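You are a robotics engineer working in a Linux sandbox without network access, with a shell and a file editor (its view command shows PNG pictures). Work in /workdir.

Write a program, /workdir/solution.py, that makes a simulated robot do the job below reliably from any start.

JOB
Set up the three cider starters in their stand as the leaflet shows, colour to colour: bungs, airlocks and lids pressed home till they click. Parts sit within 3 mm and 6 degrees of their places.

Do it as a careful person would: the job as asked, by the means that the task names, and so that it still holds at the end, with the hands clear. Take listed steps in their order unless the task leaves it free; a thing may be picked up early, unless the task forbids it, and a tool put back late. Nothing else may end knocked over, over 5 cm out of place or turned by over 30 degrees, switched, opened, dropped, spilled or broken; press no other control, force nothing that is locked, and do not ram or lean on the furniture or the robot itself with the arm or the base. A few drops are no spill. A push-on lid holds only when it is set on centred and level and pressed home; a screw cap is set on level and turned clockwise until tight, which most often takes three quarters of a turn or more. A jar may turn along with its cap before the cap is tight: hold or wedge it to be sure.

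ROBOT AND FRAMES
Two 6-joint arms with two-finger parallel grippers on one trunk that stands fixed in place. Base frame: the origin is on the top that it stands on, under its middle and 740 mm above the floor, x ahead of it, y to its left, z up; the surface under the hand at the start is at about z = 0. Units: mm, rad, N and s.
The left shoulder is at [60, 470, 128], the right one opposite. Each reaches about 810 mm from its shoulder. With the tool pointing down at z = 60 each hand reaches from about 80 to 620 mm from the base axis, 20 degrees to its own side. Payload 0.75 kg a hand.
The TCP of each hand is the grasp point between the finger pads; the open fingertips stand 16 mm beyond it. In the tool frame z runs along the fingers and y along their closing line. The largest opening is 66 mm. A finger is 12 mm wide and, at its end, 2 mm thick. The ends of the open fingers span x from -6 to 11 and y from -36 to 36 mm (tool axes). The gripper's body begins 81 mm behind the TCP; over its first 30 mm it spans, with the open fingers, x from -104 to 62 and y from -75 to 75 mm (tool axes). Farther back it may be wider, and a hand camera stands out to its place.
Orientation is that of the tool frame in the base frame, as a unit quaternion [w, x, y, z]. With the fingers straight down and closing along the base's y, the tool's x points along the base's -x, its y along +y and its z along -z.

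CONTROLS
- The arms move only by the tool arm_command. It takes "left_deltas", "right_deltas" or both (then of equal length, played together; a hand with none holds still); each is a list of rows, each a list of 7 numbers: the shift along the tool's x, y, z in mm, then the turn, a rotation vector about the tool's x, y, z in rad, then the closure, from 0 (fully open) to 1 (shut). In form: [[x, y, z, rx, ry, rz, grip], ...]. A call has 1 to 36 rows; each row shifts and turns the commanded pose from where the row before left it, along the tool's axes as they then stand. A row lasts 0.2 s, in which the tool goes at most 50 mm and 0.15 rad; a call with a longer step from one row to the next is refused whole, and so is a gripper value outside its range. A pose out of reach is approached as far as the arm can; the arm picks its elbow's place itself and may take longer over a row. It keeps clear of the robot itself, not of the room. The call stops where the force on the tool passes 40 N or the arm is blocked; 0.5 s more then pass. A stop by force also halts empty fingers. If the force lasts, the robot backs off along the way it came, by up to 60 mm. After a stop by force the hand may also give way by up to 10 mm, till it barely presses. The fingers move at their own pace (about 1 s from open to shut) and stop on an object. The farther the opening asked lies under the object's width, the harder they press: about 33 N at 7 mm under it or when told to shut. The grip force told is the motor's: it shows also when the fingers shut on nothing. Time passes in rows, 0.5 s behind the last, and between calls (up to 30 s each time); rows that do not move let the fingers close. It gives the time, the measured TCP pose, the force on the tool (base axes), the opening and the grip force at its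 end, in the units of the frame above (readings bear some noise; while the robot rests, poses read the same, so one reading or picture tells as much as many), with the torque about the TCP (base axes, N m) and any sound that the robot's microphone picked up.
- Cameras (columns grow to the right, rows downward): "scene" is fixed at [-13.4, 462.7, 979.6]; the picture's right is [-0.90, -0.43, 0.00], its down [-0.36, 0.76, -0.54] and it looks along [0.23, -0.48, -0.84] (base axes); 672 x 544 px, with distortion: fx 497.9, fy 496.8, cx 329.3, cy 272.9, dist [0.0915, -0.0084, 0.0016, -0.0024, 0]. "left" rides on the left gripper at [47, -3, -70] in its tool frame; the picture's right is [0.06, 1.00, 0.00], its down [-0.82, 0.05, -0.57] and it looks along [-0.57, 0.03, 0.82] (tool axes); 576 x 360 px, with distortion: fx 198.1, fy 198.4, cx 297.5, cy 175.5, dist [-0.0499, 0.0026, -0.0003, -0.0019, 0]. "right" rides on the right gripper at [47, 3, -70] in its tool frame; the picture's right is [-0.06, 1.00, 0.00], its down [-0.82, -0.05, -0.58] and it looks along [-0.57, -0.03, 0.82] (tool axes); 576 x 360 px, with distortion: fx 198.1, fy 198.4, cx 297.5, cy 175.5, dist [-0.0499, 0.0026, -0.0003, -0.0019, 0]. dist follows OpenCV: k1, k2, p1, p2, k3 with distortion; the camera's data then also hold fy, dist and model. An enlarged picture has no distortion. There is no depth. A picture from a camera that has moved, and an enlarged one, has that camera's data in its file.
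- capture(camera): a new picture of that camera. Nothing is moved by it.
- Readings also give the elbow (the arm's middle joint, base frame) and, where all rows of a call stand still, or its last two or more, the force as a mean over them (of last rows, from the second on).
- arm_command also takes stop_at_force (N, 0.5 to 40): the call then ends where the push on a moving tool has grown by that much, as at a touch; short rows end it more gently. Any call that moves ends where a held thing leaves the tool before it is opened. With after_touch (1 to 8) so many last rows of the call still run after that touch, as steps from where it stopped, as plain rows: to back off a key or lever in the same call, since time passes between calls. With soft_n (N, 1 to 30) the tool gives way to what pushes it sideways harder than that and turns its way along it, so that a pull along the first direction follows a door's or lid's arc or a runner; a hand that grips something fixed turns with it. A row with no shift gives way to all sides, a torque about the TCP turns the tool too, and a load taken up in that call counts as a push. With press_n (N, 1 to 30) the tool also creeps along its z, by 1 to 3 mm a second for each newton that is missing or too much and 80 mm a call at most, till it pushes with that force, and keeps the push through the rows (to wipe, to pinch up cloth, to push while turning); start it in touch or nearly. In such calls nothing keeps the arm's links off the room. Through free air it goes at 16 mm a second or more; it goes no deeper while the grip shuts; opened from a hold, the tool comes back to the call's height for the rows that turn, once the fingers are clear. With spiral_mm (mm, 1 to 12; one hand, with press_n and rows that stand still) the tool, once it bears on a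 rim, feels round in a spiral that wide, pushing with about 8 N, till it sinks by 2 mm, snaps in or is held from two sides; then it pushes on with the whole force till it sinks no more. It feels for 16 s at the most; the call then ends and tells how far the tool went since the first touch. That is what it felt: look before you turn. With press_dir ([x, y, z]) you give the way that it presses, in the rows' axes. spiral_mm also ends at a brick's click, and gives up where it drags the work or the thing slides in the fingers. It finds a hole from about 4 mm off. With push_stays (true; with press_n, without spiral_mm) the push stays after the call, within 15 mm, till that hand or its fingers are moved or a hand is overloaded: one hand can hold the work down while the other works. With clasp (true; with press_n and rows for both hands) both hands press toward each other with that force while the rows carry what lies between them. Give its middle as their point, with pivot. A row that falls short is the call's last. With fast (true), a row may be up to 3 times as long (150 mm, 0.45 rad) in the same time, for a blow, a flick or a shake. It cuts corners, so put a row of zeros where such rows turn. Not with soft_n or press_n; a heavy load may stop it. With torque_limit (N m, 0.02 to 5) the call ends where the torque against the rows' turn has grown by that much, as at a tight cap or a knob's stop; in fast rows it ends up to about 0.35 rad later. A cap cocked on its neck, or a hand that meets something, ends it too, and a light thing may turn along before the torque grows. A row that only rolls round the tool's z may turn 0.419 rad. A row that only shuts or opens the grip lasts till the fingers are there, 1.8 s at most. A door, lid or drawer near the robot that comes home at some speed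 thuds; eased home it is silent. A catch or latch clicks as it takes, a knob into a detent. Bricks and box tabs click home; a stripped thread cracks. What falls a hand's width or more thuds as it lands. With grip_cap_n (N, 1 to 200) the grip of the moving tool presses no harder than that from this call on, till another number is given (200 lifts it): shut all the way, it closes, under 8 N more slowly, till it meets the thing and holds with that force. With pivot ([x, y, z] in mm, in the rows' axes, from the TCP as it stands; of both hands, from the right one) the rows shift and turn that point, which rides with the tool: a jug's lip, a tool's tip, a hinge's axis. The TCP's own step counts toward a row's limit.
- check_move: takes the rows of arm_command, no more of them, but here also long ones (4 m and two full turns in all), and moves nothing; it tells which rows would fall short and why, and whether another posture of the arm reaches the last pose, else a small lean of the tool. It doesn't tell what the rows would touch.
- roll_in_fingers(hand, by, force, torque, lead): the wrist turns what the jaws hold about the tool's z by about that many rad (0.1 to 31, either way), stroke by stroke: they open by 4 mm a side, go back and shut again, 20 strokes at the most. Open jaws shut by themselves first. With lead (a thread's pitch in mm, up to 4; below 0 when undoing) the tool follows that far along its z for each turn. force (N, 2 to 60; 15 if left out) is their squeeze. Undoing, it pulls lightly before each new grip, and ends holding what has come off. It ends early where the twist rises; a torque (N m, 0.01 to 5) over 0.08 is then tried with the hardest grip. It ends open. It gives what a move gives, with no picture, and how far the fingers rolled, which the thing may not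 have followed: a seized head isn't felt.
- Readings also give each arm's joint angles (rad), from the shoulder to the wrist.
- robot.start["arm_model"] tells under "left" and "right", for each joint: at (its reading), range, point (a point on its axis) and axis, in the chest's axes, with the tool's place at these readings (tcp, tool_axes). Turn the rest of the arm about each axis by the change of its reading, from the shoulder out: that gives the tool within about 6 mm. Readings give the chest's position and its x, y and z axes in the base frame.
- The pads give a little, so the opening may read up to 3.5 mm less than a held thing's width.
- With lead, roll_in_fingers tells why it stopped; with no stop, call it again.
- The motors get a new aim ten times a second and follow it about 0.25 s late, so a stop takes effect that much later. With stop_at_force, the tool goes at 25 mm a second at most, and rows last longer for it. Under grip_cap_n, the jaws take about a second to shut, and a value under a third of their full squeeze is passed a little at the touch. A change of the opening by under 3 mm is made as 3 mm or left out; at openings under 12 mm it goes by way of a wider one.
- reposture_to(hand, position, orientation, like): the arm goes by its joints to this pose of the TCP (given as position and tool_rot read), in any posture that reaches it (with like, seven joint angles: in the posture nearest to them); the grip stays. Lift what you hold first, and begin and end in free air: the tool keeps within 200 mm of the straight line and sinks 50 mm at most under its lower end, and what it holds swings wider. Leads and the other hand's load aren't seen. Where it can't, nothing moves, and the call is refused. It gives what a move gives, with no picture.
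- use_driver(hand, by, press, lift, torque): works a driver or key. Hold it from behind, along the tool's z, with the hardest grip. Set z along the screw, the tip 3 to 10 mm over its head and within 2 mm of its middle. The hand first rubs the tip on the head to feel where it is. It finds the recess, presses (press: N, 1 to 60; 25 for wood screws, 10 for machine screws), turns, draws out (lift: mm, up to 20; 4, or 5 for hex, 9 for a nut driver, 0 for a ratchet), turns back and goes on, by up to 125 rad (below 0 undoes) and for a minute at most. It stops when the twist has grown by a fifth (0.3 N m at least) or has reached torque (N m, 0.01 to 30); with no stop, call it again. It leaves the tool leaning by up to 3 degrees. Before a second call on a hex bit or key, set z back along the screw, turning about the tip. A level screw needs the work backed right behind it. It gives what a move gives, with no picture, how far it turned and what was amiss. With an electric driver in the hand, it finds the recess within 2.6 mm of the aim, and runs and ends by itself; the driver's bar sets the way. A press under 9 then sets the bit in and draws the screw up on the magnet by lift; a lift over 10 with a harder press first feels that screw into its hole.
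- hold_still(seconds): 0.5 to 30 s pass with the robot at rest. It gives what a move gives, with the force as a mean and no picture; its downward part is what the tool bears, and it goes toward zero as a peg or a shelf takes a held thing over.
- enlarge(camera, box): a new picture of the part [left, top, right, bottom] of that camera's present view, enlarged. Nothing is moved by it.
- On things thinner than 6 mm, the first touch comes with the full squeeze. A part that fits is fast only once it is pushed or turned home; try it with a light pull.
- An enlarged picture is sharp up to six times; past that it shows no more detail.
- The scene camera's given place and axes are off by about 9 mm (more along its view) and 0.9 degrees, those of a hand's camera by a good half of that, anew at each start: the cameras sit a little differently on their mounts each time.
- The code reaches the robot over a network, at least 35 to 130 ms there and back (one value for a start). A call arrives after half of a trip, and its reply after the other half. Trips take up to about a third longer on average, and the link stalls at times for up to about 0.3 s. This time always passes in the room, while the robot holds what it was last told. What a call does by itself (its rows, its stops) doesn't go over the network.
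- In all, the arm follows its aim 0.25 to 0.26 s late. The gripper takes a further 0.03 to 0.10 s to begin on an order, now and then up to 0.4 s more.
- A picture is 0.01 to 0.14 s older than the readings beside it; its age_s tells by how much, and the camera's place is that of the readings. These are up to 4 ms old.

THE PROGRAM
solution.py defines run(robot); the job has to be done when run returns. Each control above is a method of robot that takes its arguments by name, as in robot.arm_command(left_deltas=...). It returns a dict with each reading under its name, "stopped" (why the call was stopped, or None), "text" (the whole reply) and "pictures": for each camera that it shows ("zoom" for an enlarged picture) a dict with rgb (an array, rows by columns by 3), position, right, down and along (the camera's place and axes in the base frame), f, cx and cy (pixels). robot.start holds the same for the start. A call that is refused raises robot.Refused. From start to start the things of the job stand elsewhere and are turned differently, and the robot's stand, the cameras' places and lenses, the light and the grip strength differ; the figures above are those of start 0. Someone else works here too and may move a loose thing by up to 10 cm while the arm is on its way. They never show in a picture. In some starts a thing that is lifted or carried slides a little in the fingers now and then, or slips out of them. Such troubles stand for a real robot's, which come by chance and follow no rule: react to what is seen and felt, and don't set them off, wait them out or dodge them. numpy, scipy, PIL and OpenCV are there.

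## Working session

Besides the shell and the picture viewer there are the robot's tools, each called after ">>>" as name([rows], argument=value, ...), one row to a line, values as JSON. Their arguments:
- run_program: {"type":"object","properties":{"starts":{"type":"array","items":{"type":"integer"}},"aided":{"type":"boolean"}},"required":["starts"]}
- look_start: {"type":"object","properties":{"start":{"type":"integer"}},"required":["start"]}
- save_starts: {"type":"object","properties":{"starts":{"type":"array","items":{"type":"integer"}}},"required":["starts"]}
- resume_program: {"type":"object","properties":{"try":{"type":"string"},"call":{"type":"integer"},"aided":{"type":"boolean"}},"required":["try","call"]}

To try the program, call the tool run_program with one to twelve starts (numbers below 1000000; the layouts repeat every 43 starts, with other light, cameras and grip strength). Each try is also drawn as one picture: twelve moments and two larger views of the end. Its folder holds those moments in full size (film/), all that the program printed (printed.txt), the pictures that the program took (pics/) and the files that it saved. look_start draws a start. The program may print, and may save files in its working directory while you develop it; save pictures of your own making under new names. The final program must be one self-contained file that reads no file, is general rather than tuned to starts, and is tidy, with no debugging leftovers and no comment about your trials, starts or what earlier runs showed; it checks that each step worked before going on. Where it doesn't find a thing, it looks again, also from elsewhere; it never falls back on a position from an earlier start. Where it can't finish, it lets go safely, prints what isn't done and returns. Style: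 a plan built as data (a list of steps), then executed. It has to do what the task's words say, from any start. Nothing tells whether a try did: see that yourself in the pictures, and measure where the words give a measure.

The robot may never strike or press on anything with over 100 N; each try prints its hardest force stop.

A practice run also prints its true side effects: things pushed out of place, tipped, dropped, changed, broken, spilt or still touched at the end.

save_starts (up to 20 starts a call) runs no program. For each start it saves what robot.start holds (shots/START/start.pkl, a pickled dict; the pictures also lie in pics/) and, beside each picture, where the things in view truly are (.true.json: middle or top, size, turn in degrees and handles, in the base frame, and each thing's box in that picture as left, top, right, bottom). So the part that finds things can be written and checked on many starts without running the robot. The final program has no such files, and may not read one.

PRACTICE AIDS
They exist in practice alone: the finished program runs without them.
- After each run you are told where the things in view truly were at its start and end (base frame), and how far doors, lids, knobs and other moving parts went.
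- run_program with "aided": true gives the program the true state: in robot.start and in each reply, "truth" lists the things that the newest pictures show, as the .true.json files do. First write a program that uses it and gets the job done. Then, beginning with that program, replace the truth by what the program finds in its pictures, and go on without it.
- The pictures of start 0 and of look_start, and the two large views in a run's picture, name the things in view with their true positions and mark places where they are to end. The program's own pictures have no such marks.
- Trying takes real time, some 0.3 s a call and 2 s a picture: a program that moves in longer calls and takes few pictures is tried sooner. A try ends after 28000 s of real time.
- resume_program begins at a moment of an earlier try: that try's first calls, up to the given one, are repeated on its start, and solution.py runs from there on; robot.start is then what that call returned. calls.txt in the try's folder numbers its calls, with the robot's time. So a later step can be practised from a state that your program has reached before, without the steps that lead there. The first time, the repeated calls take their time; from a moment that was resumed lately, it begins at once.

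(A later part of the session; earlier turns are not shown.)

```bash
cd /workdir && cat src/90_job.py; cat dev/full.py dev/fall.py
```

```text
# --------------------------------------------------------------------- job

class Job:
    """The skills that carry out the steps."""

    # How well a pose is known before a look (shift, turn).
    ON_TABLE = np.r_[4, 4, 0.5, 0.005, 0.005, 0.1]
    IN_SOCKET = np.r_[3, 3, 0.6, 0.002, 0.002, 0.002]
    IN_HAND = np.r_[1, 0.7, 1, 0.015, 0.03, 0.015]
    SLID = np.r_[4, 1, 4, 0.03, 0.15, 0.03]
    # Where a part that does not go in is tried next, from its place.
    PECKS = [0 * X, 0 * X] + [heading(k * 2 * np.pi / 3) for k in range(3)]
    # The size at which parts show between the fingers.
    HELD_SCALES = {"bottle": 1, "bung": [1, 0.945, 1], "airlock": 0.99, "bell": 0.99, "lid": 0.99}
    TRIES = 6
    PRESS_TRIES = 3

    def __init__(self, robot):
        self.world = World(robot)
        self.heading_for = None, None

    # Moving about

    def travel(self, arm, goal):
        self.heading_for = arm, goal
        self.park(self.world.other(arm))
        arm.follow(route(self.world, arm, goal), 0.6 if arm.held else 1.0)
        arm.wait()

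    def park(self, arm):
        goal = self.world.station(arm, *World.PARK)
        if abs(arm.q - goal).max() > 0.1:
            arm.follow(route(self.world, arm, goal))

    def let_go(self, arm, opening):
        """Opens the fingers and lifts them clear.  Fingers that open against something are first drawn out of it."""
        arm.relax()
        arm.set_opening(opening)
        for _ in range(2):
            if arm.opening < opening - 2.5:
                arm.set_opening(arm.opening - 3, 10)
                arm.go([nudge(arm.pose, 8 * Z)])
                arm.set_opening(opening)
        arm.held = None
        arm.rise()

    # Looking

    def see_table(self, arm):
        """Checks that the small parts around the hand are where they were."""
        moved = self.world.notice_moves(self.hide_tall(arm, arm.look()))
        if moved:
            raise Trouble("the %s has been moved" % moved[0])

    def hide_tall(self, arm, view):
        """Masks the starters and the held part in a view."""
        for thing in self.world.parts:
            if thing.starter or thing is arm.held:
                view.block(bodies(thing.kind), thing.pose if thing.starter else arm.pose @ arm.in_hand)
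        return view

    def fit_part(self, view, thing, guess, reach):
        edges = close_up(thing.kind, guess)
        start = best_shift([view], edges, thing.colour, guess, shifts_within(reach, 1), 3)
        return fit_shape([view], edges, thing.colour, guess, self.ON_TABLE, (8, 5, 3, 2), start)

    def see_part(self, arm, thing, reach):
        """Measures a loose part that should lie within reach of its known place."""
        view = arm.zoom(place(thing.pose, surface(thing.kind)))
        fit = self.fit_part(view, thing, thing.pose, reach)
        if thing.fell and thing.kind in ("bell", "lid"):
            other = self.fit_part(view, thing, thing.pose @ frame(rotation=DOWN), reach)
            if other.support > 0.7 and other.merit > 1.2 * fit.merit:
                thing.pose = resting(thing.kind, other.pose)
                raise Trouble("the %s is the other way round" % thing)
        if fit.support < (0.5 if thing.kind == "bottle" else 0.65) or fit.in_sight < 0.4:
            thing.lost = True
            raise Trouble("the %s is not where it was" % thing)
        rest = resting(thing.kind, fit.pose)
        thing.pose = nudge(rest, (fit.pose[2, 3] - rest[2, 3]) * Z)

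    def see_held(self, arm):
        """Measures how the part sits in the hand.  Gives how far it has slid, in mm."""
        thing, before = arm.held, arm.in_hand
        edges = [edge.moved(scale=self.HELD_SCALES[thing.kind]) for edge in close_up(thing.kind, thing.pose)]
        sure = 0.6 if thing.kind == "bottle" else 0.8
        view = arm.zoom(place(arm.pose @ before, surface(thing.kind)))
        view.pose = arm.camera_in_hand()
        start = best_shift([view], edges, thing.colour, before, grid(span(-3, 3, 0.5), span(-2, 2, 0.5), [0]), 3)
        fit = fit_shape([view], edges, thing.colour, before, self.IN_HAND, (8, 5, 3, 2), start)
        needed = max(fit.support + 0.1, sure - 0.02)
        for turn in span(-0.9, 0.9, 0.15) if fit.support < sure else ():
            guess = nudge(before, turn=turn * Y)
            guess = best_shift([view], edges, thing.colour, guess, grid(span(-14, 14, 1), [0], span(-14, 14, 2)), 3)
            other = fit_shape([view], edges, thing.colour, guess, self.SLID, (8, 5, 3, 2))
            if other.support > max(fit.support, needed) and other.in_sight > 0.4:
                fit = other
        if fit.support > sure - 0.15:
            arm.hold(thing, fit.pose)
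        return max(norm(origin(arm.in_hand) - origin(before)), 40 * norm(axis(arm.in_hand) - axis(before)))

    def see_stand(self, arm):
        world, edges = self.world, CLOSE_UPS["stand"]
        view, here = self.hide_tall(arm, arm.look()), arm.q
        lookout = stand_lookout(world, arm, view)
        if lookout is not None:
            self.travel(arm, lookout)
            view = self.hide_tall(arm, arm.look())
            self.travel(arm, here)
        start = best_shift([view], edges, None, world.stand.pose, shifts_within(6, 1))
        fit = fit_shape([view], edges, None, world.stand.pose, [4, 4, 0.5, 0.002, 0.002, 0.03], (4, 3, 2), start)
        if fit.in_sight < 0.1:
            raise Trouble("the stand is out of sight")
        if fit.support < 0.4:
            world.stand.lost = True
            raise Trouble("the stand is not where it was")
        world.move_stand(fit.pose)

    def see_starter(self, arm, colour):
        """Measures where a starter's top is, and checks that its topmost part is there."""
        world = self.world
        top = world.starter(colour)[-1]
        foot, edges = frame(world.feet[colour]), STARTERS[top.kind]
        view = arm.zoom(place(foot, np.vstack([edge.points for edge in edges])), lenient=False)
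        if arm.held:
            view.block(bodies(arm.held.kind), arm.pose @ arm.in_hand)
        start = best_shift([view], edges, colour, foot, shifts_within(7, 0.7), 3)
        fit = fit_shape([view], edges, colour, frame(origin(foot) * [1, 1, 0]), self.IN_SOCKET, (8, 5, 3, 2), start)
        checks_bell = top.kind in ("bell", "lid") and not top.home
        white = bell_showing(view, fit.pose) if checks_bell else 0
        if fit.in_sight < 0.15 or white is None:
            raise Trouble("the %s is out of sight" % top)
        if fit.support < 0.45 or checks_bell and (white > 0.4) != (top.kind == "bell"):
            if top.doubted and not top.home:
                top.starter, top.clicked, top.lost, top.fell = None, False, True, True
                top.pose = resting(top.kind, top.pose)
            else:
                world.stand.lost = fit.support < 0.45
            top.doubted = not top.doubted
            raise Trouble("the %s does not sit as it should" % top)
        top.doubted = False
        world.move_starter(colour, origin(fit.pose))

    def spot_part(self, arm, view, thing):
        """Looks closely at whatever in a view could be a lost part, resting in any way."""
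        for pixel in self.world.suspects(view, thing):
            guesses = likely_rests(view, thing.kind, thing.colour, pixel)
            close = arm.zoom(np.vstack([place(guess, surface(thing.kind)) for guess in guesses]))
            fit = max((self.fit_part(close, thing, guess, 3) for guess in guesses), key=lambda fit: fit.merit)
            sure = fit.support > 0.8
            if thing.kind == "bottle":
                band, alone = banded(close, fit.pose, thing.colour), sum(t.lost and t.kind == "bottle" for t in self.world.parts) == 1
                sure = fit.support > 0.55 and (alone if band is None else band)
            if sure and fit.in_sight > 0.6 and not self.world.taken(thing.kind, fit.pose):
                thing.found(resting(thing.kind, fit.pose))
                thing.fell |= thing.askew()
                return

    def search(self, thing):
        """Looks for a lost thing from one place after another."""
        world, views = self.world, []
        for arm, q in world.lookouts(thing):
            with suppress(Trouble):
                self.travel(arm, q)
                views.append(arm.look())
                if thing in world.fixtures:
                    world.find_fixture(views, thing)
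                else:
                    self.spot_part(arm, views[-1], thing)
            if not thing.lost:
                return
        raise Trouble("the %s is nowhere to be seen" % thing)

    # Handling

    def pick(self, thing, colour, direct):
        way = plan_pick(self.world, thing, self.world.goal(thing.kind, colour), direct)
        arm = way.arm
        arm.grip = way.grip
        arm.set_opening(way.grip.opening)
        self.travel(arm, way.above)
        self.see_table(arm)
        self.see_part(arm, thing, 8)
        arm.descend(thing.pose @ way.hand, (28,))
        arm.wait()
        self.see_part(arm, thing, 3)
        arm.descend(thing.pose @ way.hand, (10, 0))
        arm.set_opening(0, way.grip.squeeze)
        arm.wait()
        if not arm.grips():
            raise Trouble("the fingers missed the %s" % thing)
        planned = inverse(way.hand)
        arm.hold(thing, nudge(planned, gap(planned, inverse(arm.pose) @ thing.pose)[:3] * [1, 0, 1]))
        arm.rise()
        self.see_held(arm)

    def put(self, arm, colour, direct):
        """Takes the held part into its starter, or to the table on its way there.  With no colour, just sets it down."""
        thing, goal = arm.held, self.world.goal(arm.held.kind, colour) if colour else None
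        way = plan_put(self.world, arm, goal, direct)
        self.travel(arm, way.above)
        if way.pose is goal:
            arm.look()
        else:
            self.see_table(arm)
        if self.see_held(arm) > 4:
            raise Trouble("the %s slid in the fingers" % thing)
        if way.pose is goal:
            self.insert(arm, colour)
        else:
            arm.descend(arm.aim(way.pose), (25, 12, 6))
            arm.lower(arm.aim(way.pose), -4, 1.0)
            thing.found(resting(thing.kind, arm.pose @ arm.in_hand))
            self.let_go(arm, arm.grip.opening)

    def insert(self, arm, colour):
        world, thing, fitting = self.world, arm.held, FITTINGS[arm.held.kind]
        leaning = abs(arm.grip.lean) > 32
        sight = fitting.entry + 7 if leaning else fitting.let_go + HOVER
        for again, peck in enumerate(self.PECKS):
            if leaning or again:
                arm.descend(arm.aim(world.seat(thing.kind, colour)), (sight + 10, sight))
                arm.wait()
            if again:
                self.see_held(arm)
            if thing.kind == "bottle":
                self.see_stand(arm)
            else:
                self.see_starter(arm, colour)
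            hand = nudge(arm.aim(world.seat(thing.kind, colour)), peck)
            arm.descend(hand, [fitting.entry + h for h in (20, 9, 3) if fitting.entry + h < sight - 3])
            if arm.lower(hand, fitting.let_go, fitting.ease) < (fitting.entry + fitting.let_go) / 2:
                break
            arm.relax()
        else:
            raise Trouble("the %s does not go in" % thing)
        thing.starter, thing.pose, thing.presses = colour, world.seat(thing.kind, colour), 0
        if fitting.push:
            arm.push_home(hand, fitting.push)
        self.let_go(arm, arm.grip.width + 6 if thing.kind == "bell" else arm.grip.opening)
        if not self.needs_press(thing):
            self.see_starter(arm, colour)
            thing.home = True

    def needs_press(self, thing):
        thing.clicked |= any(arm.clicked for arm in self.world.arms)
        return thing.kind in PRESSES and not thing.clicked and thing.presses < self.PRESS_TRIES

    def finish(self, thing):
        """Checks a part that sits in its starter, and presses it home if it needs that."""
        way = plan_press(self.world, thing)
        arm = way.arm
        arm.grip = way.grip
        arm.set_opening(way.grip.opening)
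        self.travel(arm, way.above)
        self.see_starter(arm, thing.starter)
        if self.needs_press(thing):
            hand = thing.pose @ way.hand
            arm.descend(hand, (22, 10, 1 if way.grip.squeeze else 7))
            if way.grip.squeeze:
                arm.set_opening(0, way.grip.squeeze)
            arm.push_home(hand, np.inf)
            thing.presses += 1
            self.let_go(arm, way.grip.opening)
            if self.needs_press(thing):
                raise Trouble("the %s does not click" % thing)
            self.see_starter(arm, thing.starter)
        thing.home = True

    # Getting over mishaps

    def recover(self, arm):
        """Finds out what a hand still holds, and takes it up into the clear."""
        arm.wait()
        if arm.held and (arm.held.starter or not arm.grips()):
            self.world.drop(arm)
        if not arm.held and arm.closure == 1:
            self.let_go(arm, arm.grip.opening)
        elif self.world.travel_room(arm, arm.q[None])[0] < 15:
            arm.rise()

    def attempt(self, skill, *arguments):
        try:
            skill(*arguments)
        except (Trouble, ValueError, LookupError, TypeError, cv2.error) as trouble:
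            print("Trouble:", trouble)
            self.world.mishaps.append(self.heading_for)
            for arm in self.world.arms:
                with suppress(Trouble):
                    self.recover(arm)

    def advance(self, thing, colour, direct):
        """Does the next thing that brings a part nearer to its place, whatever state it is in."""
        world = self.world
        holder = next((arm for arm in world.arms if arm.held), None)
        if holder:
            self.put(holder, None if world.stand.lost else colour, direct and not world.stand.lost)
        elif world.stand.lost or thing.lost:
            self.search(world.stand if world.stand.lost else thing)
        elif thing.starter:
            self.finish(thing)
        else:
            self.pick(thing, colour, direct)

    def work(self, thing, done, colour=None, direct=False):
        """Works on one thing until it is done or has failed too often, and ends with empty hands."""
        world = self.world
        world.mishaps = []
        for arm in world.arms:
            arm.clicked = False
        for _ in range(5 * self.TRIES):
            if len(world.mishaps) >= self.TRIES or not any(arm.held for arm in world.arms) and done():
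                break
            self.attempt(self.advance, thing, colour, direct)
        for arm in world.arms:
            for skill in [self.set_down] * self.TRIES + [self.let_down] * 2:
                if arm.held:
                    self.attempt(skill, arm)

    def set_down(self, arm):
        self.put(arm, None, False)

    def let_down(self, arm):
        """Lowers the held part onto whatever is below it."""
        floor = nudge(arm.pose, -arm.pose[2, 3] * Z)
        for _ in range(4):
            arm.lower(floor, 0, 1.0)
        self.world.drop(arm)
        self.let_go(arm, arm.grip.opening)

    # The steps of the plan; each tells whether the next may follow

    def survey(self):
        """Calibrates the arms and finds everything."""
        world = self.world
        self.attempt(world.first_survey)
        self.work(world.stand, lambda: not world.stand.lost)
        for thing in world.fixtures + world.parts:
            if thing.lost and not world.stand.lost:
                self.attempt(self.search, thing)
        return not world.stand.lost

    def make_room(self):
        """Moves those small parts to the free table that the starters would hem in."""
        for thing, colour in zip(self.world.parts, COLOURS * len(KINDS)):
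            if thing.kind != "bottle" and not thing.lost:
                self.work(thing, lambda: not thing.lost and not hemmed_in(self.world, thing), colour)
        return True

    def part_for(self, kind, colour):
        seat = self.world.seat(kind, colour)
        fitting = [t for t in self.world.parts if t.kind == kind and t.colour in (colour, "white") and t.starter in (colour, None)]
        return min(fitting, key=lambda t: (not t.starter, np.inf if t.lost else apart(t.pose, seat)))

    def fit_all(self, kind):
        """Brings the three parts of a kind home; one that fails is tried again after the others."""
        for colour in plan_order(self.world, kind) * 3:
            thing = self.part_for(kind, colour)
            self.work(thing, lambda: thing.home, colour, True)
        return all(thing.home for thing in self.world.parts if thing.kind == kind)

    def withdraw(self):
        for arm in self.world.arms * 3:
            self.attempt(self.park, arm)

    def report(self):
        undone = ["%s (%s)" % (t, "no click heard" if t.home else "not fitted") for t in self.world.parts
                  if not t.home or t.kind in PRESSES and not t.clicked]
        print("Not done: " + ", ".join(undone) if undone else "All three starters are set up.")


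def run(robot):
    job = Job(robot)
    for step, *details in PLAN:
        if not getattr(job, step)(*details):
            break
    job.withdraw()
    job.report()

# ---- dev instrumentation
import json
DEV=type('D',(),{})(); DEV.R=None; DEV.G=frame(); DEV.lines=[]; DEV.truth={}; DEV.seen=[]
def note(*a):
    DEV.lines.append('%4d t%4.0f '%(len(DEV.R.log),DEV.R.t)+' '.join(str(x) for x in a))
def true_of(t,near=None):
    for e in DEV.R.log[:-12:-1]:
        c=[x for k,cc,x in truth_list(e['reply']) if (k,cc)==(t.kind,t.colour)]
        if c:
            x=min(c,key=lambda x:0 if near is None else norm(np.array(x['centre'])-near))
            return np.array(x['centre']),x['tilt']
    return np.full(3,np.nan),-1
def vs(t,pose):
    if pose is None: return 'lost'
    p=origin(DEV.G@pose); c,tilt=true_of(t,p)
    return 'est-true %s tilt %.0f/%s true %s'%((p-c).round(1),np.degrees(np.arccos(np.clip(pose[2,2],-1,1))),tilt,c)
def wrap_(cls,name,before=None,after=None):
    f=getattr(cls,name)
    def g(self,*a,**k):
        if before: before(self,*a,**k)
        try: r=f(self,*a,**k)
        except Trouble as e:
            if after and name.startswith('see_'): after(self,None,*a,**k)
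            raise
        if after: after(self,r,*a,**k)
        return r
    setattr(cls,name,g)
_fit=fit_shape
def fit_shape(views,edges,colour,guess,*a,**k):
    r=_fit(views,edges,colour,guess,*a,**k); DEV.fit=r
    if DEV.R and DEV.R.tag and len(views)==1 and DEV.R.log[-1]['name'] in('capture','enlarge') and DEV.inside:
        DEV.R.log[-1].setdefault('fits',[]).append(dict(pose=views[0].pose,edges=[(e.points,e.ink,e.inner,e.seen_from) for e in edges],colour=colour,guess=guess,fit=r.pose,support=r.support,blocked=np.packbits(views[0].ink['blocked']>0),light=views[0].light))
    return r
DEV.inside=False
def tag(s): DEV.R.tag=s; DEV.inside=True
def sup():
    DEV.inside=False; F=DEV.R.log[-1].get('fits') or [dict(support=-1)]
    return 'sup %.2f/%.2f'%(F[0]['support'],max(f['support'] for f in F))
def lean_(hand): return round(np.degrees(np.arctan2(-hand[2,0],-hand[2,2])))
wrap_(Job,'see_part',lambda s,a,t,r:(tag('part %s'%t),setattr(DEV,'p0',t.pose)),lambda s,f,a,t,r:note('  see_part',t,sup(),'moved',None if t.pose is None else gap(DEV.p0,t.pose)[:3].round(1),vs(t,t.pose)))
wrap_(Job,'see_held',lambda s,a:(tag('held %s'%a.held),setattr(DEV,'p0',a.in_hand)),lambda s,f,a:note('  see_held',a.held,sup(),'w',a.opening,'dG',(origin(a.in_hand)-origin(DEV.p0)).round(1),np.degrees(swing(axis(DEV.p0),axis(a.in_hand))).round(0),vs(a.held,a.pose@a.in_hand)))
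wrap_(Job,'see_stand',lambda s,a:tag('stand'),lambda s,f,a:note('  see_stand',sup(),vs(s.world.stand,s.world.stand.pose)))
wrap_(Job,'see_starter',lambda s,a,c:(tag('top %s'%s.world.starter(c)[-1]),setattr(DEV,'top',s.world.starter(c)[-1]),setattr(DEV,'p0',s.world.feet[c])),lambda s,f,a,c:note('  see_starter',DEV.top,sup(),'moved',(s.world.feet[c]-DEV.p0).round(1),vs(DEV.top,DEV.top.pose)))
for n in ('pick','finish','search'): wrap_(Job,n,lambda s,t,*a,n=n:(note(n.upper(),t,*a),setattr(DEV.R,'tag',n+' '+str(t))))
wrap_(Job,'put',lambda s,a,*r:(note('PUT',a.held,*r,a.name,'lean',a.grip.lean,lean_(inverse(a.in_hand))),setattr(DEV.R,'tag','put '+str(a.held))))
class Abort(BaseException): pass
DEV.mishaps=0; DEV.limit=10; DEV.tmax=2600
def _rec(s,a):
    if a.name!='left': return
    DEV.inside=False
    note('RECOVER',sys.exc_info()[1]); DEV.mishaps+=1
    if not isinstance(sys.exc_info()[1],Trouble): print(traceback.format_exc()[-900:])
    if DEV.mishaps>=DEV.limit: raise Abort()
wrap_(Job,'recover',_rec)
def _time(s,*a,**k):
    if DEV.R.t>DEV.tmax: raise Abort()
wrap_(Job,'travel',_time)
wrap_(Job,'travel',None,lambda s,r,a,g:note('  at',a.name,origin(a.pose).round(0),'q',a.q.round(2),'miss',gap(a.true_pose(g),a.pose)[:3].round(1)))
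wrap_(Arm,'descend',None,lambda s,r,p,h:note('    descend',h[-1],'miss',gap(nudge(p,h[-1]*Z),s.pose)[:3].round(1),np.degrees(gap(p,s.pose)[3:]).round(1)))
def _sunk(s,r,p,st,push=0.):
    e=DEV.R.log[-1]['reply']; t=s.held
    note('    sink %.1f push %.0f'%(st,push),'off',gap(p,s.pose)[:3].round(1),np.degrees(gap(p,s.pose)[3:]).round(1),'Fz',e[s.name+'_force'][2],e.get('heard',''))
wrap_(Arm,'sink',None,_sunk)
wrap_(Job,'spot_part',lambda s,a,v,t:tag('spot %s'%t),lambda s,f,a,v,t:note('  spot',t,sup(),'lost' if t.lost else vs(t,t.pose)))
wrap_(Job,'see_table',lambda s,a:setattr(DEV.R,'tag','table'))
_bell=bell_showing
def bell_showing(v,f):
    r=_bell(v,f); note('    white',r); return r
def _cmd(s,r,rows,**k):
    if r['stopped'] or r.get('heard'): note('    !!',s.name,r['stopped'],r.get('heard'),'F',r[s.name+'_force'],'w',s.opening)
wrap_(Arm,'command',None,_cmd)
def _surveyed(w,r): DEV.G=check_world(w,dict(truth=list({(x['name'],tuple(x['centre'])):x for e in DEV.R.log for x in e['reply'].get('truth') or []}.values())))
wrap_(World,'first_survey',None,_surveyed)
import sys
_run=run
def run(robot):
    R=DEV.R=Rec(robot)
    try: _run(R)
    except Abort: print('ABORT')
    except Exception: print(traceback.format_exc()[-1500:])
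    finally:
        print('calls',len(R.log),'t',R.t)
        open('trace.txt','w').write('\n'.join(DEV.lines)+'\n')
        for e in R.log:
            for p in e['reply'].get('pictures',{}).values(): p['jpg']=cv2.imencode('.webp',np.asarray(p.pop('rgb')),[cv2.IMWRITE_WEBP_QUALITY,101])[1]
        R.save(G=DEV.G)

# ---- dev: the first part of each kind is dropped just after it is lifted
DEV.dropped=set(); DEV.inject=None; DEV.limit=22; DEV.tmax=3000
_pick0=Job.pick
def _pick(s,t,c,d):
    DEV.inject=s.world if d and t.kind not in DEV.dropped and t.kind in DEV.kinds else None
    try: _pick0(s,t,c,d)
    finally: DEV.inject=None
Job.pick=_pick; DEV.kinds=KINDS
_rise0=Arm.rise
def _rise(a):
    _rise0(a); w=DEV.inject
    if w and a.held:
        DEV.inject=None; DEV.dropped.add(a.held.kind); rng=np.random.default_rng(int(a.q.sum()*1e6)%2**31)
        for _ in range(20):
            turn=rng.uniform(-.6,.6)*a.pose[:3,1]; p1=nudge(a.pose,0*X,turn); p2=nudge(p1,rng.choice([-30,30])*unit(a.pose[:3,0]*[1,1,0]))
            q=np.array([a.exact_joints(p,a.q) for p in (p1,p2)])
            if a.chain.room(q).min()>.1 and w.clearance(a,q,66).min()>12:
                a.follow(q[:1],.7); a.closure=max(0,1-(a.grip.width+14)/66); a.follow(q[1:],1.); break
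        else: a.set_opening(min(66,a.grip.width+14))
        a.wait(); a.wait(); a.set_opening(0)
        raise Trouble('injected drop of the %s'%a.held)
Arm.rise=_rise
```

```bash
cd /workdir && cat src/20_vision.py
```

```text
# ------------------------------------------------------------------ shapes

def rings(*profile):
    """Points on circles about z, given as (radius, height)."""
    t = np.linspace(0, 2 * np.pi, 48, endpoint=False)
    return np.vstack([np.c_[r * np.cos(t), r * np.sin(t), np.full(len(t), z)] for r, z in profile])


@dataclass
class Edge:
    """A feature to look for: a convex body's outline, or with `inner` a line that has that point inside."""
    points: np.ndarray
    ink: str = "own"
    inner: np.ndarray = None
    seen_from: str = None      # "side", "above" or "below", if the body hides the line from elsewhere

    def moved(self, shift=0, scale=1):
        return Edge(self.points * scale + shift, self.ink, None if self.inner is None else self.inner * scale + shift, self.seen_from)


def rim(radius, z, seen_from=None):
    points = rings((radius, z))
    return Edge(np.r_[points, points[:1]], "any", np.array([0, 0, z]), seen_from)


def finger_edges(opening):
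    line = np.array([[14.9, 17.6, -20], [7.7, 1.5, 16], [7.7, 0, 16], [-2.3, 0, 16], [-15.2, 3.6, -20]])
    line = line + Y * opening / 2
    return [Edge(line * [1, s, 1], "dark", (line[0] + line[4]) * [0.5, 0.5 * s, 0.5]) for s in (1, -1)]


SOCKETS = {"yellow": -95.0, "green": 0.0, "red": 95.0}
OUTLINES = {
    "stand": [Edge(grid([-150, 150], [-48, 48], [-16, 16]), "wood")]
    + [Edge(grid([x - 35, x + 35], [-46, -35], [16.2]), colour) for colour, x in SOCKETS.items()],
    "bottle": [Edge(rings((26, -57), (26, 16.5)), "any"), Edge(rings((28.2, -25), (28.2, 5)), "any"),
               rim(28.2, -25, "side"), rim(28.2, 4.5, "side"), rim(26, 16.5, "side")],
    "bung": [Edge(rings((16.5, -1.2), (16.5, 11.8), (15.3, 13))), Edge(rings((10.3, -13.2), (11.7, -10), (11.7, -1.2))),
             rim(4.4, 11.8, "above")],
    "airlock": [Edge(rings((16.8, -13.1), (16.8, 33))), Edge(rings((2.9, -33), (4, -30), (4, -13.1)))],
    "bell": [Edge(rings((10.9, -16.9), (10.9, 16), (9.8, 16.9))), rim(9.5, -16.9, "below")],
    "lid": [Edge(rings((20.5, -5.5), (20.5, 4.5), (19.5, 5.5))), rim(17.5, -5.5, "below")],
}
CLOSE_UPS = dict(OUTLINES, **{
    "stand": OUTLINES["stand"] + [rim(31, 16).moved([x, 4, 0]) for x in SOCKETS.values()],
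    "bottle": [Edge(rings((28, -25), (28, 19)), "any"), rim(12, 60), rim(17, 61)] + OUTLINES["bottle"][2:],
})
LYING_BOTTLE = [Edge(rings((28, -61), (28, 19)), "any"), Edge(rings((15.5, 43), (17, 53), (17, 61)), "any")] + OUTLINES["bottle"][2:]
# What shows of a starter, by its topmost part, over its foot on the table.
COLUMN = Edge(rings((16.5, 130), (16.8, 144), (16.8, 190)))
STARTERS = {
    "bottle": [edge.moved(FITTINGS["bottle"].height * Z) for edge in CLOSE_UPS["bottle"]],
    "bung": [OUTLINES["bung"][0].moved(FITTINGS["bung"].height * Z), rim(4.4, 142.8, "above")],
    "airlock": [COLUMN, rim(14.3, 190), rim(16.8, 190, "side")],
    "bell": [COLUMN, rim(14.3, 190), rim(16.8, 190, "side")],
    "lid": [COLUMN, OUTLINES["lid"][0].moved(FITTINGS["lid"].height * Z)],
}
# How things can rest on the table, as (degrees of tilt, height of the middle); the usual way comes first.
RESTS = {
    "stand": [(0, 16)], "holder": [(0, 13)], "leaflet": [(0, 0)],
    "bottle": [(0, 61), (90, 28)],
    "bung": [(0, 13), (90, 16.5), (63, 15.2), (180, 13)],
    "airlock": [(90, 17), (180, 33)],
    "bell": [(0, 17), (90, 11), (180, 17)],
    "lid": [(0, 5.5), (90, 20.5), (180, 5.5)],
}


def close_up(kind, pose):
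    return LYING_BOTTLE if kind == "bottle" and tilt(pose) > 0.8 else CLOSE_UPS[kind]


# ------------------------------------------------------------------ vision

class View:
    """One picture, its camera's pose, and how strongly each pixel shows each colour ("ink")."""

    def __init__(self, picture, light=None):
        self.rgb = np.asarray(picture["rgb"])
        self.size = np.array(self.rgb.shape[1::-1])
        axes = np.c_[picture["right"], picture["down"], picture["along"]]
        self.pose = frame(picture["position"], Rotation.from_matrix(axes).as_matrix())
        self.focal = np.array([picture["f"], picture.get("fy", picture["f"])])
        self.middle = np.array([picture["cx"], picture["cy"]])
        self.distortion = picture.get("dist", [0] * 5)
        self.enlarged = not any(self.distortion)
        self.lenient = False   # whether any contrast may stand in for a faint colour
        self.light = self.table_light() if light is None else light
        self.ink = self.inks()

    def shades(self):
        smooth = cv2.GaussianBlur(self.rgb.astype(np.float32), (0, 0), 0.8) + 4
        red, green, blue = np.moveaxis(smooth, 2, 0)
        return np.log(red / green), np.log(blue / green), green

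    def table_light(self):
        """The table's tint and brightness, against which all colours are judged."""
        a, b, level = self.shades()
        table = (a > 0) & (a < 0.3) & (b < -0.15) & (b > -0.5) & (level > 0.55 * np.percentile(level, 85))
        table |= table.sum() < 500
        return np.array([np.median(c[table]) for c in (a, b, level)], np.float32)

    def inks(self):
        a, b, level = self.shades()
        a, b, level = a - self.light[0], b - self.light[1], level / self.light[2]
        ink = {
            "red": ramp(a, 0.2, 0.5) * ramp(b, -0.2, 0) * ramp(level * np.exp(a), 0.22, 0.4),
            "green": ramp(-a, 0.2, 0.4) * ramp(-b, -0.2, -0.05),
            "yellow": ramp(-b, 0.12, 0.36) * ramp(-abs(a - 0.06), -0.3, -0.15),
            "white": ramp(b, 0.05, 0.17) * ramp(level, 0.4, 0.6) * ramp(-abs(a + 0.1), -0.25, -0.15),
            "wood": ramp(-level, -0.75, -0.55) * ramp(a, -0.05, 0.05),
            "table": ramp(-abs(a), -0.14, -0.08) * ramp(-abs(b), -0.16, -0.09) * ramp(level, 0.4, 0.55),
        }
        ink["level"] = ramp(level / cv2.GaussianBlur(level, (0, 0), 12), 0.6, 1.4)
        ink["juice"] = np.maximum.reduce([ramp(-b, 0.1, 0.3), ink["red"], ink["green"]])
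        ink["dark"] = ramp(-level, -0.65, -0.42) * (1 - ink["juice"]) * ramp(-a, -0.2, -0.08)
        _, labels = cv2.connectedComponents(cv2.morphologyEx(np.uint8(ink["dark"] > 0.6), cv2.MORPH_OPEN, np.ones((5, 5))))
        fingers = np.isin(labels, np.r_[labels[-1], labels[:, 0], labels[:, -1]]) & (labels > 0)
        ink["blocked"] = cv2.dilate(np.uint8(fingers), np.ones((7, 7)))
        return {name: (value * 255.0).astype(np.uint8) for name, value in ink.items()}

    def distort(self, flat):
        k1, k2, p1, p2, _ = self.distortion
        x, y = flat[..., 0], flat[..., 1]
        r = np.minimum(x * x + y * y, 6)
        skewed = np.stack([2 * p1 * x * y + p2 * (r + 2 * x * x), p1 * (r + 2 * y * y) + 2 * p2 * x * y], -1)
        return flat * (1 + k1 * r + k2 * r * r)[..., None] + skewed

    def local(self, points):
        return (points - origin(self.pose)) @ self.pose[:3, :3]

    def project(self, points):
        local = self.local(points)
        flat = np.clip(local[..., :2] / np.maximum(local[..., 2:], 1e-3), -4, 4)
        return self.distort(flat) * self.focal + self.middle

    def ground(self, pixel, z):
        """Where the ray through a pixel meets the height z; None if it does not go down."""
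        flat = seen = (np.asarray(pixel) - self.middle) / self.focal
        for _ in range(8):
            flat = flat + seen - self.distort(flat)
        ray = unit(self.pose[:3, :3] @ np.r_[flat, 1])
        return origin(self.pose) + ray * (z - self.pose[2, 3]) / ray[2] if ray[2] < -0.2 else None

    def sample(self, image, pixels):
        flat = pixels.reshape(-1, 2).astype(np.float32)
        padded = np.resize(flat, (len(flat) // 1024 + 1, 1024, 2))
        values = cv2.remap(image, padded, None, cv2.INTER_LINEAR, borderMode=cv2.BORDER_REPLICATE)
        return values.reshape(-1, *image.shape[2:])[:len(flat)].reshape(pixels.shape[:-1] + image.shape[2:]) / 255.0

    def inside(self, pixels):
        return ((pixels > 3) & (pixels < self.size - 4)).all(-1)

    def sees(self, pixels):
        return self.inside(pixels) & (self.sample(self.ink["blocked"], pixels) < 0.5)

    def hull(self, edge, pose):
        """The corners of a convex body's outline; None if it reaches behind the camera."""
        local = self.local(place(pose, edge.points))
        if local[:, 2].min() < 8:
            return None
        return edge.points[cv2.convexHull((local[:, :2] / local[:, 2:] * 500).astype(np.float32), returnPoints=False)[:, 0]]

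    def contour(self, edges, colour, pose):
        """Points along a shape's edges: (ink, points in the shape's frame, pixels, outward normals)."""
        found = []
        hulls = [None if e.inner is not None else self.hull(e, pose) for e in edges]
        for edge, hull in zip(edges, hulls):
            if edge.inner is None and hull is None:
                continue
            line = edge.points if hull is None else np.r_[hull, hull[:1]]
            local = self.local(place(pose, line))
            depth = np.maximum(local[:, 2:], 8)
            run = np.r_[0, np.cumsum(norm(np.diff(local[:, :2] / depth, axis=0)))] * self.focal[0]
            count = int(np.clip(run[-1] / 2.5, 12, 140))
            at = (np.arange(count) + 0.5) * run[-1] / count
            k = np.clip(np.searchsorted(run, at) - 1, 0, len(line) - 2)
            share = ((at - run[k]) / np.maximum(run[k + 1] - run[k], 1e-9))[:, None]
            share = share * depth[k] / (share * depth[k] + (1 - share) * depth[k + 1])
            points = line[k] + share * (line[k + 1] - line[k])
            pixels = self.project(place(pose, points))
            along = unit(self.project(place(pose, points + 0.05 * unit(line[k + 1] - line[k]))) - pixels)
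            normals = along[:, ::-1] * [1, -1]
            keep = self.inside(pixels)
            if hull is None:
                outward = self.project(place(pose, points + 0.01 * (points - edge.inner))) - pixels
                normals = normals * np.sign((normals * outward).sum(1))[:, None]
                if edge.seen_from:
                    sight = unit(place(inverse(pose), origin(self.pose)[None]) - points)
                    keep &= {"side": (unit(points - edge.inner) * sight).sum(1) > 0.02,
                             "above": sight[:, 2] > 0.45, "below": sight[:, 2] < -0.45}[edge.seen_from]
            for other, body in zip(edges, hulls):
                if hull is not None and body is not None and other is not edge and other.ink == edge.ink:
                    polygon = self.project(place(pose, body)).astype(np.float32)
                    keep &= [cv2.pointPolygonTest(polygon, tuple(p), True) < -1.0 for p in pixels]
            found.append((colour if edge.ink == "own" else edge.ink, points, pixels, normals, keep))
        return found

    def step(self, ink, pixels, normals, width=2.0):
        """How much the ink falls off across the given contour points."""
        def fall(image):
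            return self.sample(image, pixels - normals * width) - self.sample(image, pixels + normals * width)

        if ink == "any":
            return np.minimum(norm(fall(self.rgb)) * 1000 / self.light[2], 1)
        if self.lenient and ink in COLOURS + ("white",):
            return np.maximum(fall(self.ink[ink]), self.step("any", pixels, normals, width) / 2)
        return fall(self.ink[ink])

    def nearest_edges(self, ink, pixels, normals, reach):
        """The offsets along the normals to the edges in the picture, and which of them are clear."""
        offsets = np.arange(-reach, reach + 0.1, 0.5)
        across = normals[:, None]
        line = pixels[:, None] + across * offsets[:, None]
        strength = sum(self.step(ink, line, across, width) for width in (1.0, 2.0)) / 2
        best = np.argmax(strength * (1 - 0.4 * (offsets / reach) ** 2), 1)
        offset = offsets[best]
        for _ in range(2):
            colours = self.sample(self.rgb, pixels[:, None] + across * (offset[:, None] + np.arange(-3, 3.1, 0.5))[..., None])
            outer = colours[:, -3:].mean(1, keepdims=True)
            contrast = colours[:, :3].mean(1, keepdims=True) - outer
            share = np.clip(((colours - outer) * contrast).sum(2) / ((contrast ** 2).sum(2) + 1e-9), 0, 1)
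            offset = offset + np.clip((share.sum(1) - 6.5) / 2, -1, 1)
        return offset, (strength.max(1) > 0.25) & (norm(contrast[:, 0]) * 255 > 0.07 * self.light[2])

    def trace(self, edges, colour, pose, reach):
        """Matches a shape's contour: (points, pixels found, normals, points in sight, points in all)."""
        parts, in_sight, total = [np.zeros((0, 7))], 0, 0
        for ink, points, pixels, normals, keep in self.contour(edges, colour, pose):
            total += (keep | ~self.inside(pixels)).sum()
            if ink != "dark":
                keep = keep & self.sees(pixels)
            if keep.any():
                points, pixels, normals = points[keep], pixels[keep], normals[keep]
                offset, clear = self.nearest_edges(ink, pixels, normals, reach)
                parts.append(np.c_[points, pixels + normals * offset[:, None], normals][clear])
                in_sight += keep.sum()
        return (*np.split(np.vstack(parts), [3, 5], axis=1), in_sight, total)

    def silhouette(self, edges, pose):
        mask = np.zeros(self.rgb.shape[:2], np.uint8)
        for hull in (self.hull(e, pose) for e in edges if e.inner is None):
            if hull is not None:
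                cv2.fillPoly(mask, [np.round(self.project(place(pose, hull)) * 8).astype(np.int32)], 1, shift=3)
        return mask > 0

    def block(self, edges, pose):
        """Marks what a shape hides as out of sight."""
        self.ink["blocked"] |= 255 * cv2.dilate(np.uint8(self.silhouette(edges, pose)), np.ones((9, 9)))


@dataclass
class Fit:
    """A fitted pose; `support` is the share of the contour in sight that lies on edges in the picture."""
    pose: np.ndarray
    support: float = 0.0
    in_sight: float = 0.0
    merit: float = 0.0         # contour points on edges, less those that are not
    information: np.ndarray = None
    pull: np.ndarray = None


def fit_shape(views, edges, colour, guess, spread, reaches=(5, 3, 2), start=None):
    """Moves a shape from `guess`, which is good to `spread` (shift, turn), onto its edges in the views.

    In pictures that are not enlarged, blur may swell the shape by a fraction of a pixel."""
    prior = np.diag(1 / np.r_[spread, 1e-3 if any(view.enlarged for view in views) else 0.3] ** 2)
    pose, swell = guess if start is None else start, 0.0
    for reach in reaches:
        traces = [view.trace(edges, colour, pose, reach) for view in views]
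        if sum(len(t[0]) for t in traces) < 8:
            return Fit(guess, in_sight=sum(t[3] for t in traces) / max(sum(t[4] for t in traces), 1))
        for _ in range(2):
            steps = np.r_[np.zeros((1, 6)), np.diag([0.01] * 3 + [1e-4] * 3)]
            poses = nudge(pose, steps[:, :3], steps[:, 3:])
            misses = np.hstack([((view.project(place(poses, points)) - pixels) * normals).sum(-1)
                                for view, (points, pixels, normals, _, _) in zip(views, traces)])
            slope = np.c_[(misses[1:] - misses[0]).T / steps[1:].sum(1), np.ones(misses.shape[1])]
            miss = misses[0] + swell
            weight = 1 / (1 + (miss / (0.3 * reach)) ** 2) / 0.5 ** 2
            information, pull = slope.T @ (slope * weight[:, None]), slope.T @ (weight * miss)
            change = -np.linalg.solve(information + prior, pull + prior @ np.r_[gap(guess, pose), swell])
            pose, swell = nudge(pose, change[:3], change[3:6]), swell + change[6]
    pull = pull + information @ change
    pull[6] += prior[6, 6] * swell
    coupling = information[:6, 6] / (information[6, 6] + prior[6, 6])
    tolerance = np.clip(0.4 * norm(slope[:, :3]), 1.2, 3)
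    in_sight, matched = sum(t[3] for t in traces), (abs(miss + slope @ change) < tolerance).sum()
    return Fit(pose, matched / in_sight, in_sight / sum(t[4] for t in traces), 2 * matched - in_sight,
               information[:6, :6] - np.outer(coupling, information[6, :6]), pull[:6] - coupling * pull[6])


def best_shift(views, edges, colour, pose, shifts, width=2.0):
    """The pose, moved by that one of the shifts which puts most of the contour on edges."""
    score = np.zeros(len(shifts))
    for view in views:
        for ink, points, _, normals, keep in view.contour(edges, colour, pose):
            keep[1::2] = False
            if keep.any():
                pixels = view.project(place(pose, points[keep]) + shifts[:, None])
                score += (view.step(ink, pixels, normals[keep], width) * view.inside(pixels)).sum(1)
    return nudge(pose, shifts[np.argmax(score)])


def shifts_within(reach, step):
    return grid(span(-reach, reach, step), span(-reach, reach, step), [0])


def rest_poses(rests, yaws=12):
    """The poses over the origin in which a part rests in these ways."""
    return [frame(z * Z, rot(yaw * Z) @ rot(np.radians(degrees) * Y)) for degrees, z in rests
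            for yaw in np.arange(yaws if 0 < degrees < 180 else 1) * 2 * np.pi / yaws]


def patches(view, ink):
    """The patches of an ink that could lie on the table nearby, as (mask, middle, place, area in mm2)."""
    mask = cv2.morphologyEx(np.uint8(ink > 110), cv2.MORPH_CLOSE, np.ones((3, 3)))
    count, labels, stats, middles = cv2.connectedComponentsWithStats(mask)
    for k in range(1, count):
        spot = view.ground(middles[k], 15)
        if spot is not None and stats[k, 4] >= 50 and norm(local := view.local(spot)) < 620:
            yield np.uint8(labels == k), middles[k], spot, stats[k, 4] * local[2] ** 3 / norm(local) / view.focal.prod()


def blobs(view, colour):
    """The patches of one colour that could be a small part that lies free: (mask, middle)."""
    for mask, middle, _, area in patches(view, view.ink[colour]):
        if 220 < area < 2900:
            outline = cv2.findContours(mask, cv2.RETR_EXTERNAL, cv2.CHAIN_APPROX_SIMPLE)[0]
            blob = cv2.drawContours(np.zeros_like(mask), outline, -1, 1, -1)
            around = cv2.dilate(blob, np.ones((13, 13))) > cv2.dilate(blob, np.ones((7, 7)))
            if np.mean(np.maximum(view.ink["table"], view.ink["wood"])[around]) > 130:
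                yield blob > 0, middle


def overlap(view, blob, kind, pose):
    shape = view.silhouette(OUTLINES[kind], pose)
    return (shape & blob).sum() / max((shape | blob).sum(), 1)


def recognise(view, colour, blob, middle, doubt):
    """The kind of part that matches a blob best, as (overlap, kind, fit); the camera's pose is good to `doubt`."""
    best = (0, None, None)
    for kind in ("bell",) if colour == "white" else ("bung", "airlock", "lid"):
        guesses = [nudge(pose, view.ground(middle, pose[2, 3]) * [1, 1, 0]) for pose in rest_poses(RESTS[kind][:1])]
        scores = [overlap(view, blob, kind, pose) for pose in guesses]
        for k in np.argsort(scores)[::-1][:3]:
            if scores[k] > max(0.5, max(scores) - 0.1):
                spread = [10, 10, doubt[0], doubt[1], doubt[1], 0.3]
                fit = fit_shape([view], OUTLINES[kind], colour, guesses[k], spread, (4, 3, 2))
                score = overlap(view, blob, kind, fit.pose) * fit.support
                if score > best[0]:
                    best = (score, kind, fit)
    return best


def small_parts(view, doubt=(1.5, 0.01)):
    """The small parts that lie free in a view, as (score, kind, colour, fit)."""
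    for colour in COLOURS + ("white",):
        for blob, middle in blobs(view, colour):
            score, kind, fit = recognise(view, colour, blob, middle, doubt)
            if kind and fit.in_sight > 0.6:
                yield score, kind, colour, fit


def likely_rests(view, kind, colour, pixel):
    """The likeliest poses of a part that rests in any way near a pixel."""
    fits, large = [], kind == "bottle"
    for pose in rest_poses(RESTS[kind], 24 if large else 12):
        edges, guess = close_up(kind, pose), nudge(pose, view.ground(pixel, pose[2, 3]) * [1, 1, 0])
        guess = best_shift([view], edges, colour, guess, shifts_within(32 if large else 8, 2))
        fits.append(fit_shape([view], edges, colour, guess, [5, 5, 0.5, 0.01, 0.01, 0.2], (4, 3, 2)))
    return [fit.pose for fit in sorted(fits, key=lambda fit: -fit.merit)[:5]]


def banded(view, pose, colour):
    """Whether a bottle at this pose shows a band of this colour; None if it is seen too much from its top to tell."""
    if abs(unit(origin(view.pose) - origin(pose)) @ axis(pose)) > 0.85:
        return None
    band = place(pose, rings((28, -19), (28, -10), (28, -1)))
    middles = place(pose, rings((0, -19), (0, -10), (0, -1)))
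    pixels = view.project(band[(unit(band - middles) * unit(origin(view.pose) - band)).sum(1) > 0.2])
    own, white = (view.sample(view.ink[ink], pixels).sum() / max(len(pixels), 1) for ink in (colour, "white"))
    return own > 0.15 and own + white > 0.5


def bell_showing(view, foot):
    """How white the place of a starter's bell looks; None if the view does not reach down there."""
    points = place(foot, rings((2, 182), (5, 182)))
    pixels = view.project(points)
    seen = view.sees(pixels) & (unit(origin(view.pose) - points)[:, 2] > 0.7)
    return view.sample(view.ink["white"], pixels)[seen].mean() if seen.mean() > 0.3 else None


def facing(views, pose):
    """The views that have a place in sight."""
    return [v for v in views if v.local(origin(pose))[2] > 0 and norm(v.local(origin(pose))) < 620 and v.sees(v.project(origin(pose)[None]))[0]]


def top_view(views, inks, z):
    """The inks at height z over the cells of TABLE, as the views that see a cell best show them."""
    points = grid(*TABLE, [z])
    total, weights = np.zeros((len(points), len(inks))), np.full(len(points), 1e-3)
    for view in views:
        local = view.local(points)
        near = np.flatnonzero((local[:, 2] > 0.45 * norm(local)) & (norm(local) < 750))
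        pixels = view.project(points[near])
        weight = view.sees(pixels) * (300 / norm(local[near])) ** 4
        total[near] += view.sample(np.dstack([view.ink[name] for name in inks] * 2)[..., :max(len(inks), 2)], pixels)[:, :len(inks)] * weight[:, None]
        weights[near] += weight
    return dict(zip(inks, np.float32(total / weights[:, None]).T.reshape(-1, len(TABLE[0]), len(TABLE[1]))))


def match(views, z, probes, yaws):
    """The score and pose of the best place for a flat pattern of probes (ink, weight, points) at height z."""
    maps = top_view(views, list(dict.fromkeys(ink for ink, _, _ in probes)), z)
    cell, best = TABLE[0][1] - TABLE[0][0], (-np.inf, None)
    for yaw in yaws:
        score = 0
        for ink, weight, points in probes:
            cells = np.round(points @ rot(yaw * Z)[:2, :2].T / cell).astype(int)
            half = abs(cells).max()
            kernel = np.zeros((2 * half + 1,) * 2, np.float32)
            np.add.at(kernel, tuple((cells + half).T), weight / len(points))
            score = score + cv2.filter2D(maps[ink], -1, kernel, borderType=cv2.BORDER_CONSTANT)
        i, j = np.unravel_index(np.argmax(score), score.shape)
        if score[i, j] > best[0]:
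            best = (score[i, j], frame([TABLE[0][i], TABLE[1][j], 0], rot(yaw * Z)))
    return best


def span(low, high, step=4):
    return np.arange(low, high + 0.1, step)


TABLE = (span(-160, 840), span(-900, 900))
PATTERNS = {
    "stand": (32, [(colour, 0.25, grid(span(x - 30, x + 30), [-42, -39])) for colour, x in SOCKETS.items()]
              + [("wood", 0.25, grid(span(-140, 140, 8), [-28, 40])), ("wood", -0.25, grid(span(-140, 140, 8), [-66, 66]))],
              np.radians(span(0, 357, 3))),
    "holder": (26, [("level", 1, grid(span(-80, 80), [-17, -13, 13, 17])), ("level", -0.8, grid(span(-80, 80), [-27, 27])),
                    ("level", 0.6, grid([-80, -72, -28, 28, 72, 80], span(-12, 12))), ("level", -0.2, grid([-90, 90], span(-16, 16))),
                    ("level", -0.6, grid([-55, 0, 55], [0]))], np.radians(span(0, 175, 5))),
    "leaflet": (0, [("white", 1, grid([6, 14], span(-200, 200, 8))), ("white", -1, grid([-6, -14], span(-200, 200, 8))),
                    ("table", 0.5, grid([-14, 14], [-230, -220, 220, 230])), ("table", 0.5, grid([-14], span(-200, 200, 8)))], np.radians(span(-40, 40, 2))),
}


PATTERN_SCORES = {"stand": 0.55, "holder": 0.5, "leaflet": 0.9}
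LEAFLET_LEAN = 0.33


def bottle_votes(views, cells):
    """For upright bottles standing on the cells: how well the views agree, and the band's red and green."""
    votes, weights = np.zeros((len(cells), 3)), np.full(len(cells), 0.7)
    for view in views:
        towards = origin(view.pose) - cells - 50 * Z
        local = -towards @ view.pose[:3, :3]
        near = np.flatnonzero((local[:, 2] > 0.45 * norm(local)) & (norm(local) < 650) & (unit(towards)[:, 2] < 0.92))
        facing = np.arctan2(towards[near, 1], towards[near, 0])[:, None]

        def probe(ink, radius, angles, heights):
            a, z = grid(angles, heights).T
            ring = np.stack([radius * np.cos(facing + a), radius * np.sin(facing + a), z + 0 * facing], -1)
            return view.sample(view.ink[ink], view.project(cells[near, None] + ring))

        seen = view.sees(view.project(cells[near] + 76 * Z)) & view.sees(view.project(cells[near] + 20 * Z))
        weights[near] += seen
        juicy = seen & (probe("juice", 18, [0, 2, 4], [76]).max(1) > 0.2)
        near, facing = near[juicy], facing[juicy]
        if len(near):
            red, green, yellow, white = (probe(ink, 28, span(-1.2, 1.2, 0.3), [42, 51, 60]) for ink in ("red", "green", "yellow", "white"))
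            band = np.minimum(red + green + yellow + white, 1).mean(1) * (0.3 + 0.7 * ramp((red + green + white).mean(1), 0.02, 0.15))
            top = probe("yellow", 20, span(0, 6, 0.8), [76]).mean(1)
            foot = probe("juice", 25, [-0.9, 0, 0.9], [12, 26]).mean(1) - probe("juice", 36, [-1.5, 0, 1.5], [-2]).mean(1) / 2
            score = band * top * (0.4 + 0.6 * foot) * (1 - probe("juice", 35, [-1.5, 1.5], [25, 50, 75]).mean(1)) ** 2
            votes[near] += score[:, None] * np.c_[np.ones(len(near)), red.mean(1), green.mean(1)]
    return votes[:, 0] / weights, votes[:, 1:] / (votes[:, :1] + 1e-6)


def bottles(views):
    """The bottles that stand in the views, as (score, colour, pose), the surest first."""
    cells = grid(*TABLE, [0])
    votes, bands = bottle_votes(views, cells)
    found = []
    while votes.max() > 0.04 and len(found) < 10:
        k = np.argmax(votes)
        pose = frame(cells[k] + 61 * Z)
        seen = facing(views, pose)
        pose = best_shift(seen, OUTLINES["bottle"], None, pose, shifts_within(12, 2), 1.5)
        fit = fit_shape(seen, OUTLINES["bottle"], None, pose, [5, 5, 0.1, 1e-3, 1e-3, 1e-3], (3, 2, 2))
        found.append((2 * min(votes[k], 0.2) + fit.support, COLOURS[np.argmax([0.025, bands[k, 1], bands[k, 0]])], fit.pose))
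        votes[norm(cells - cells[k]) < 45] = 0
    return sorted((f for f in found if f[0] > 0.7), key=lambda f: -f[0])
```

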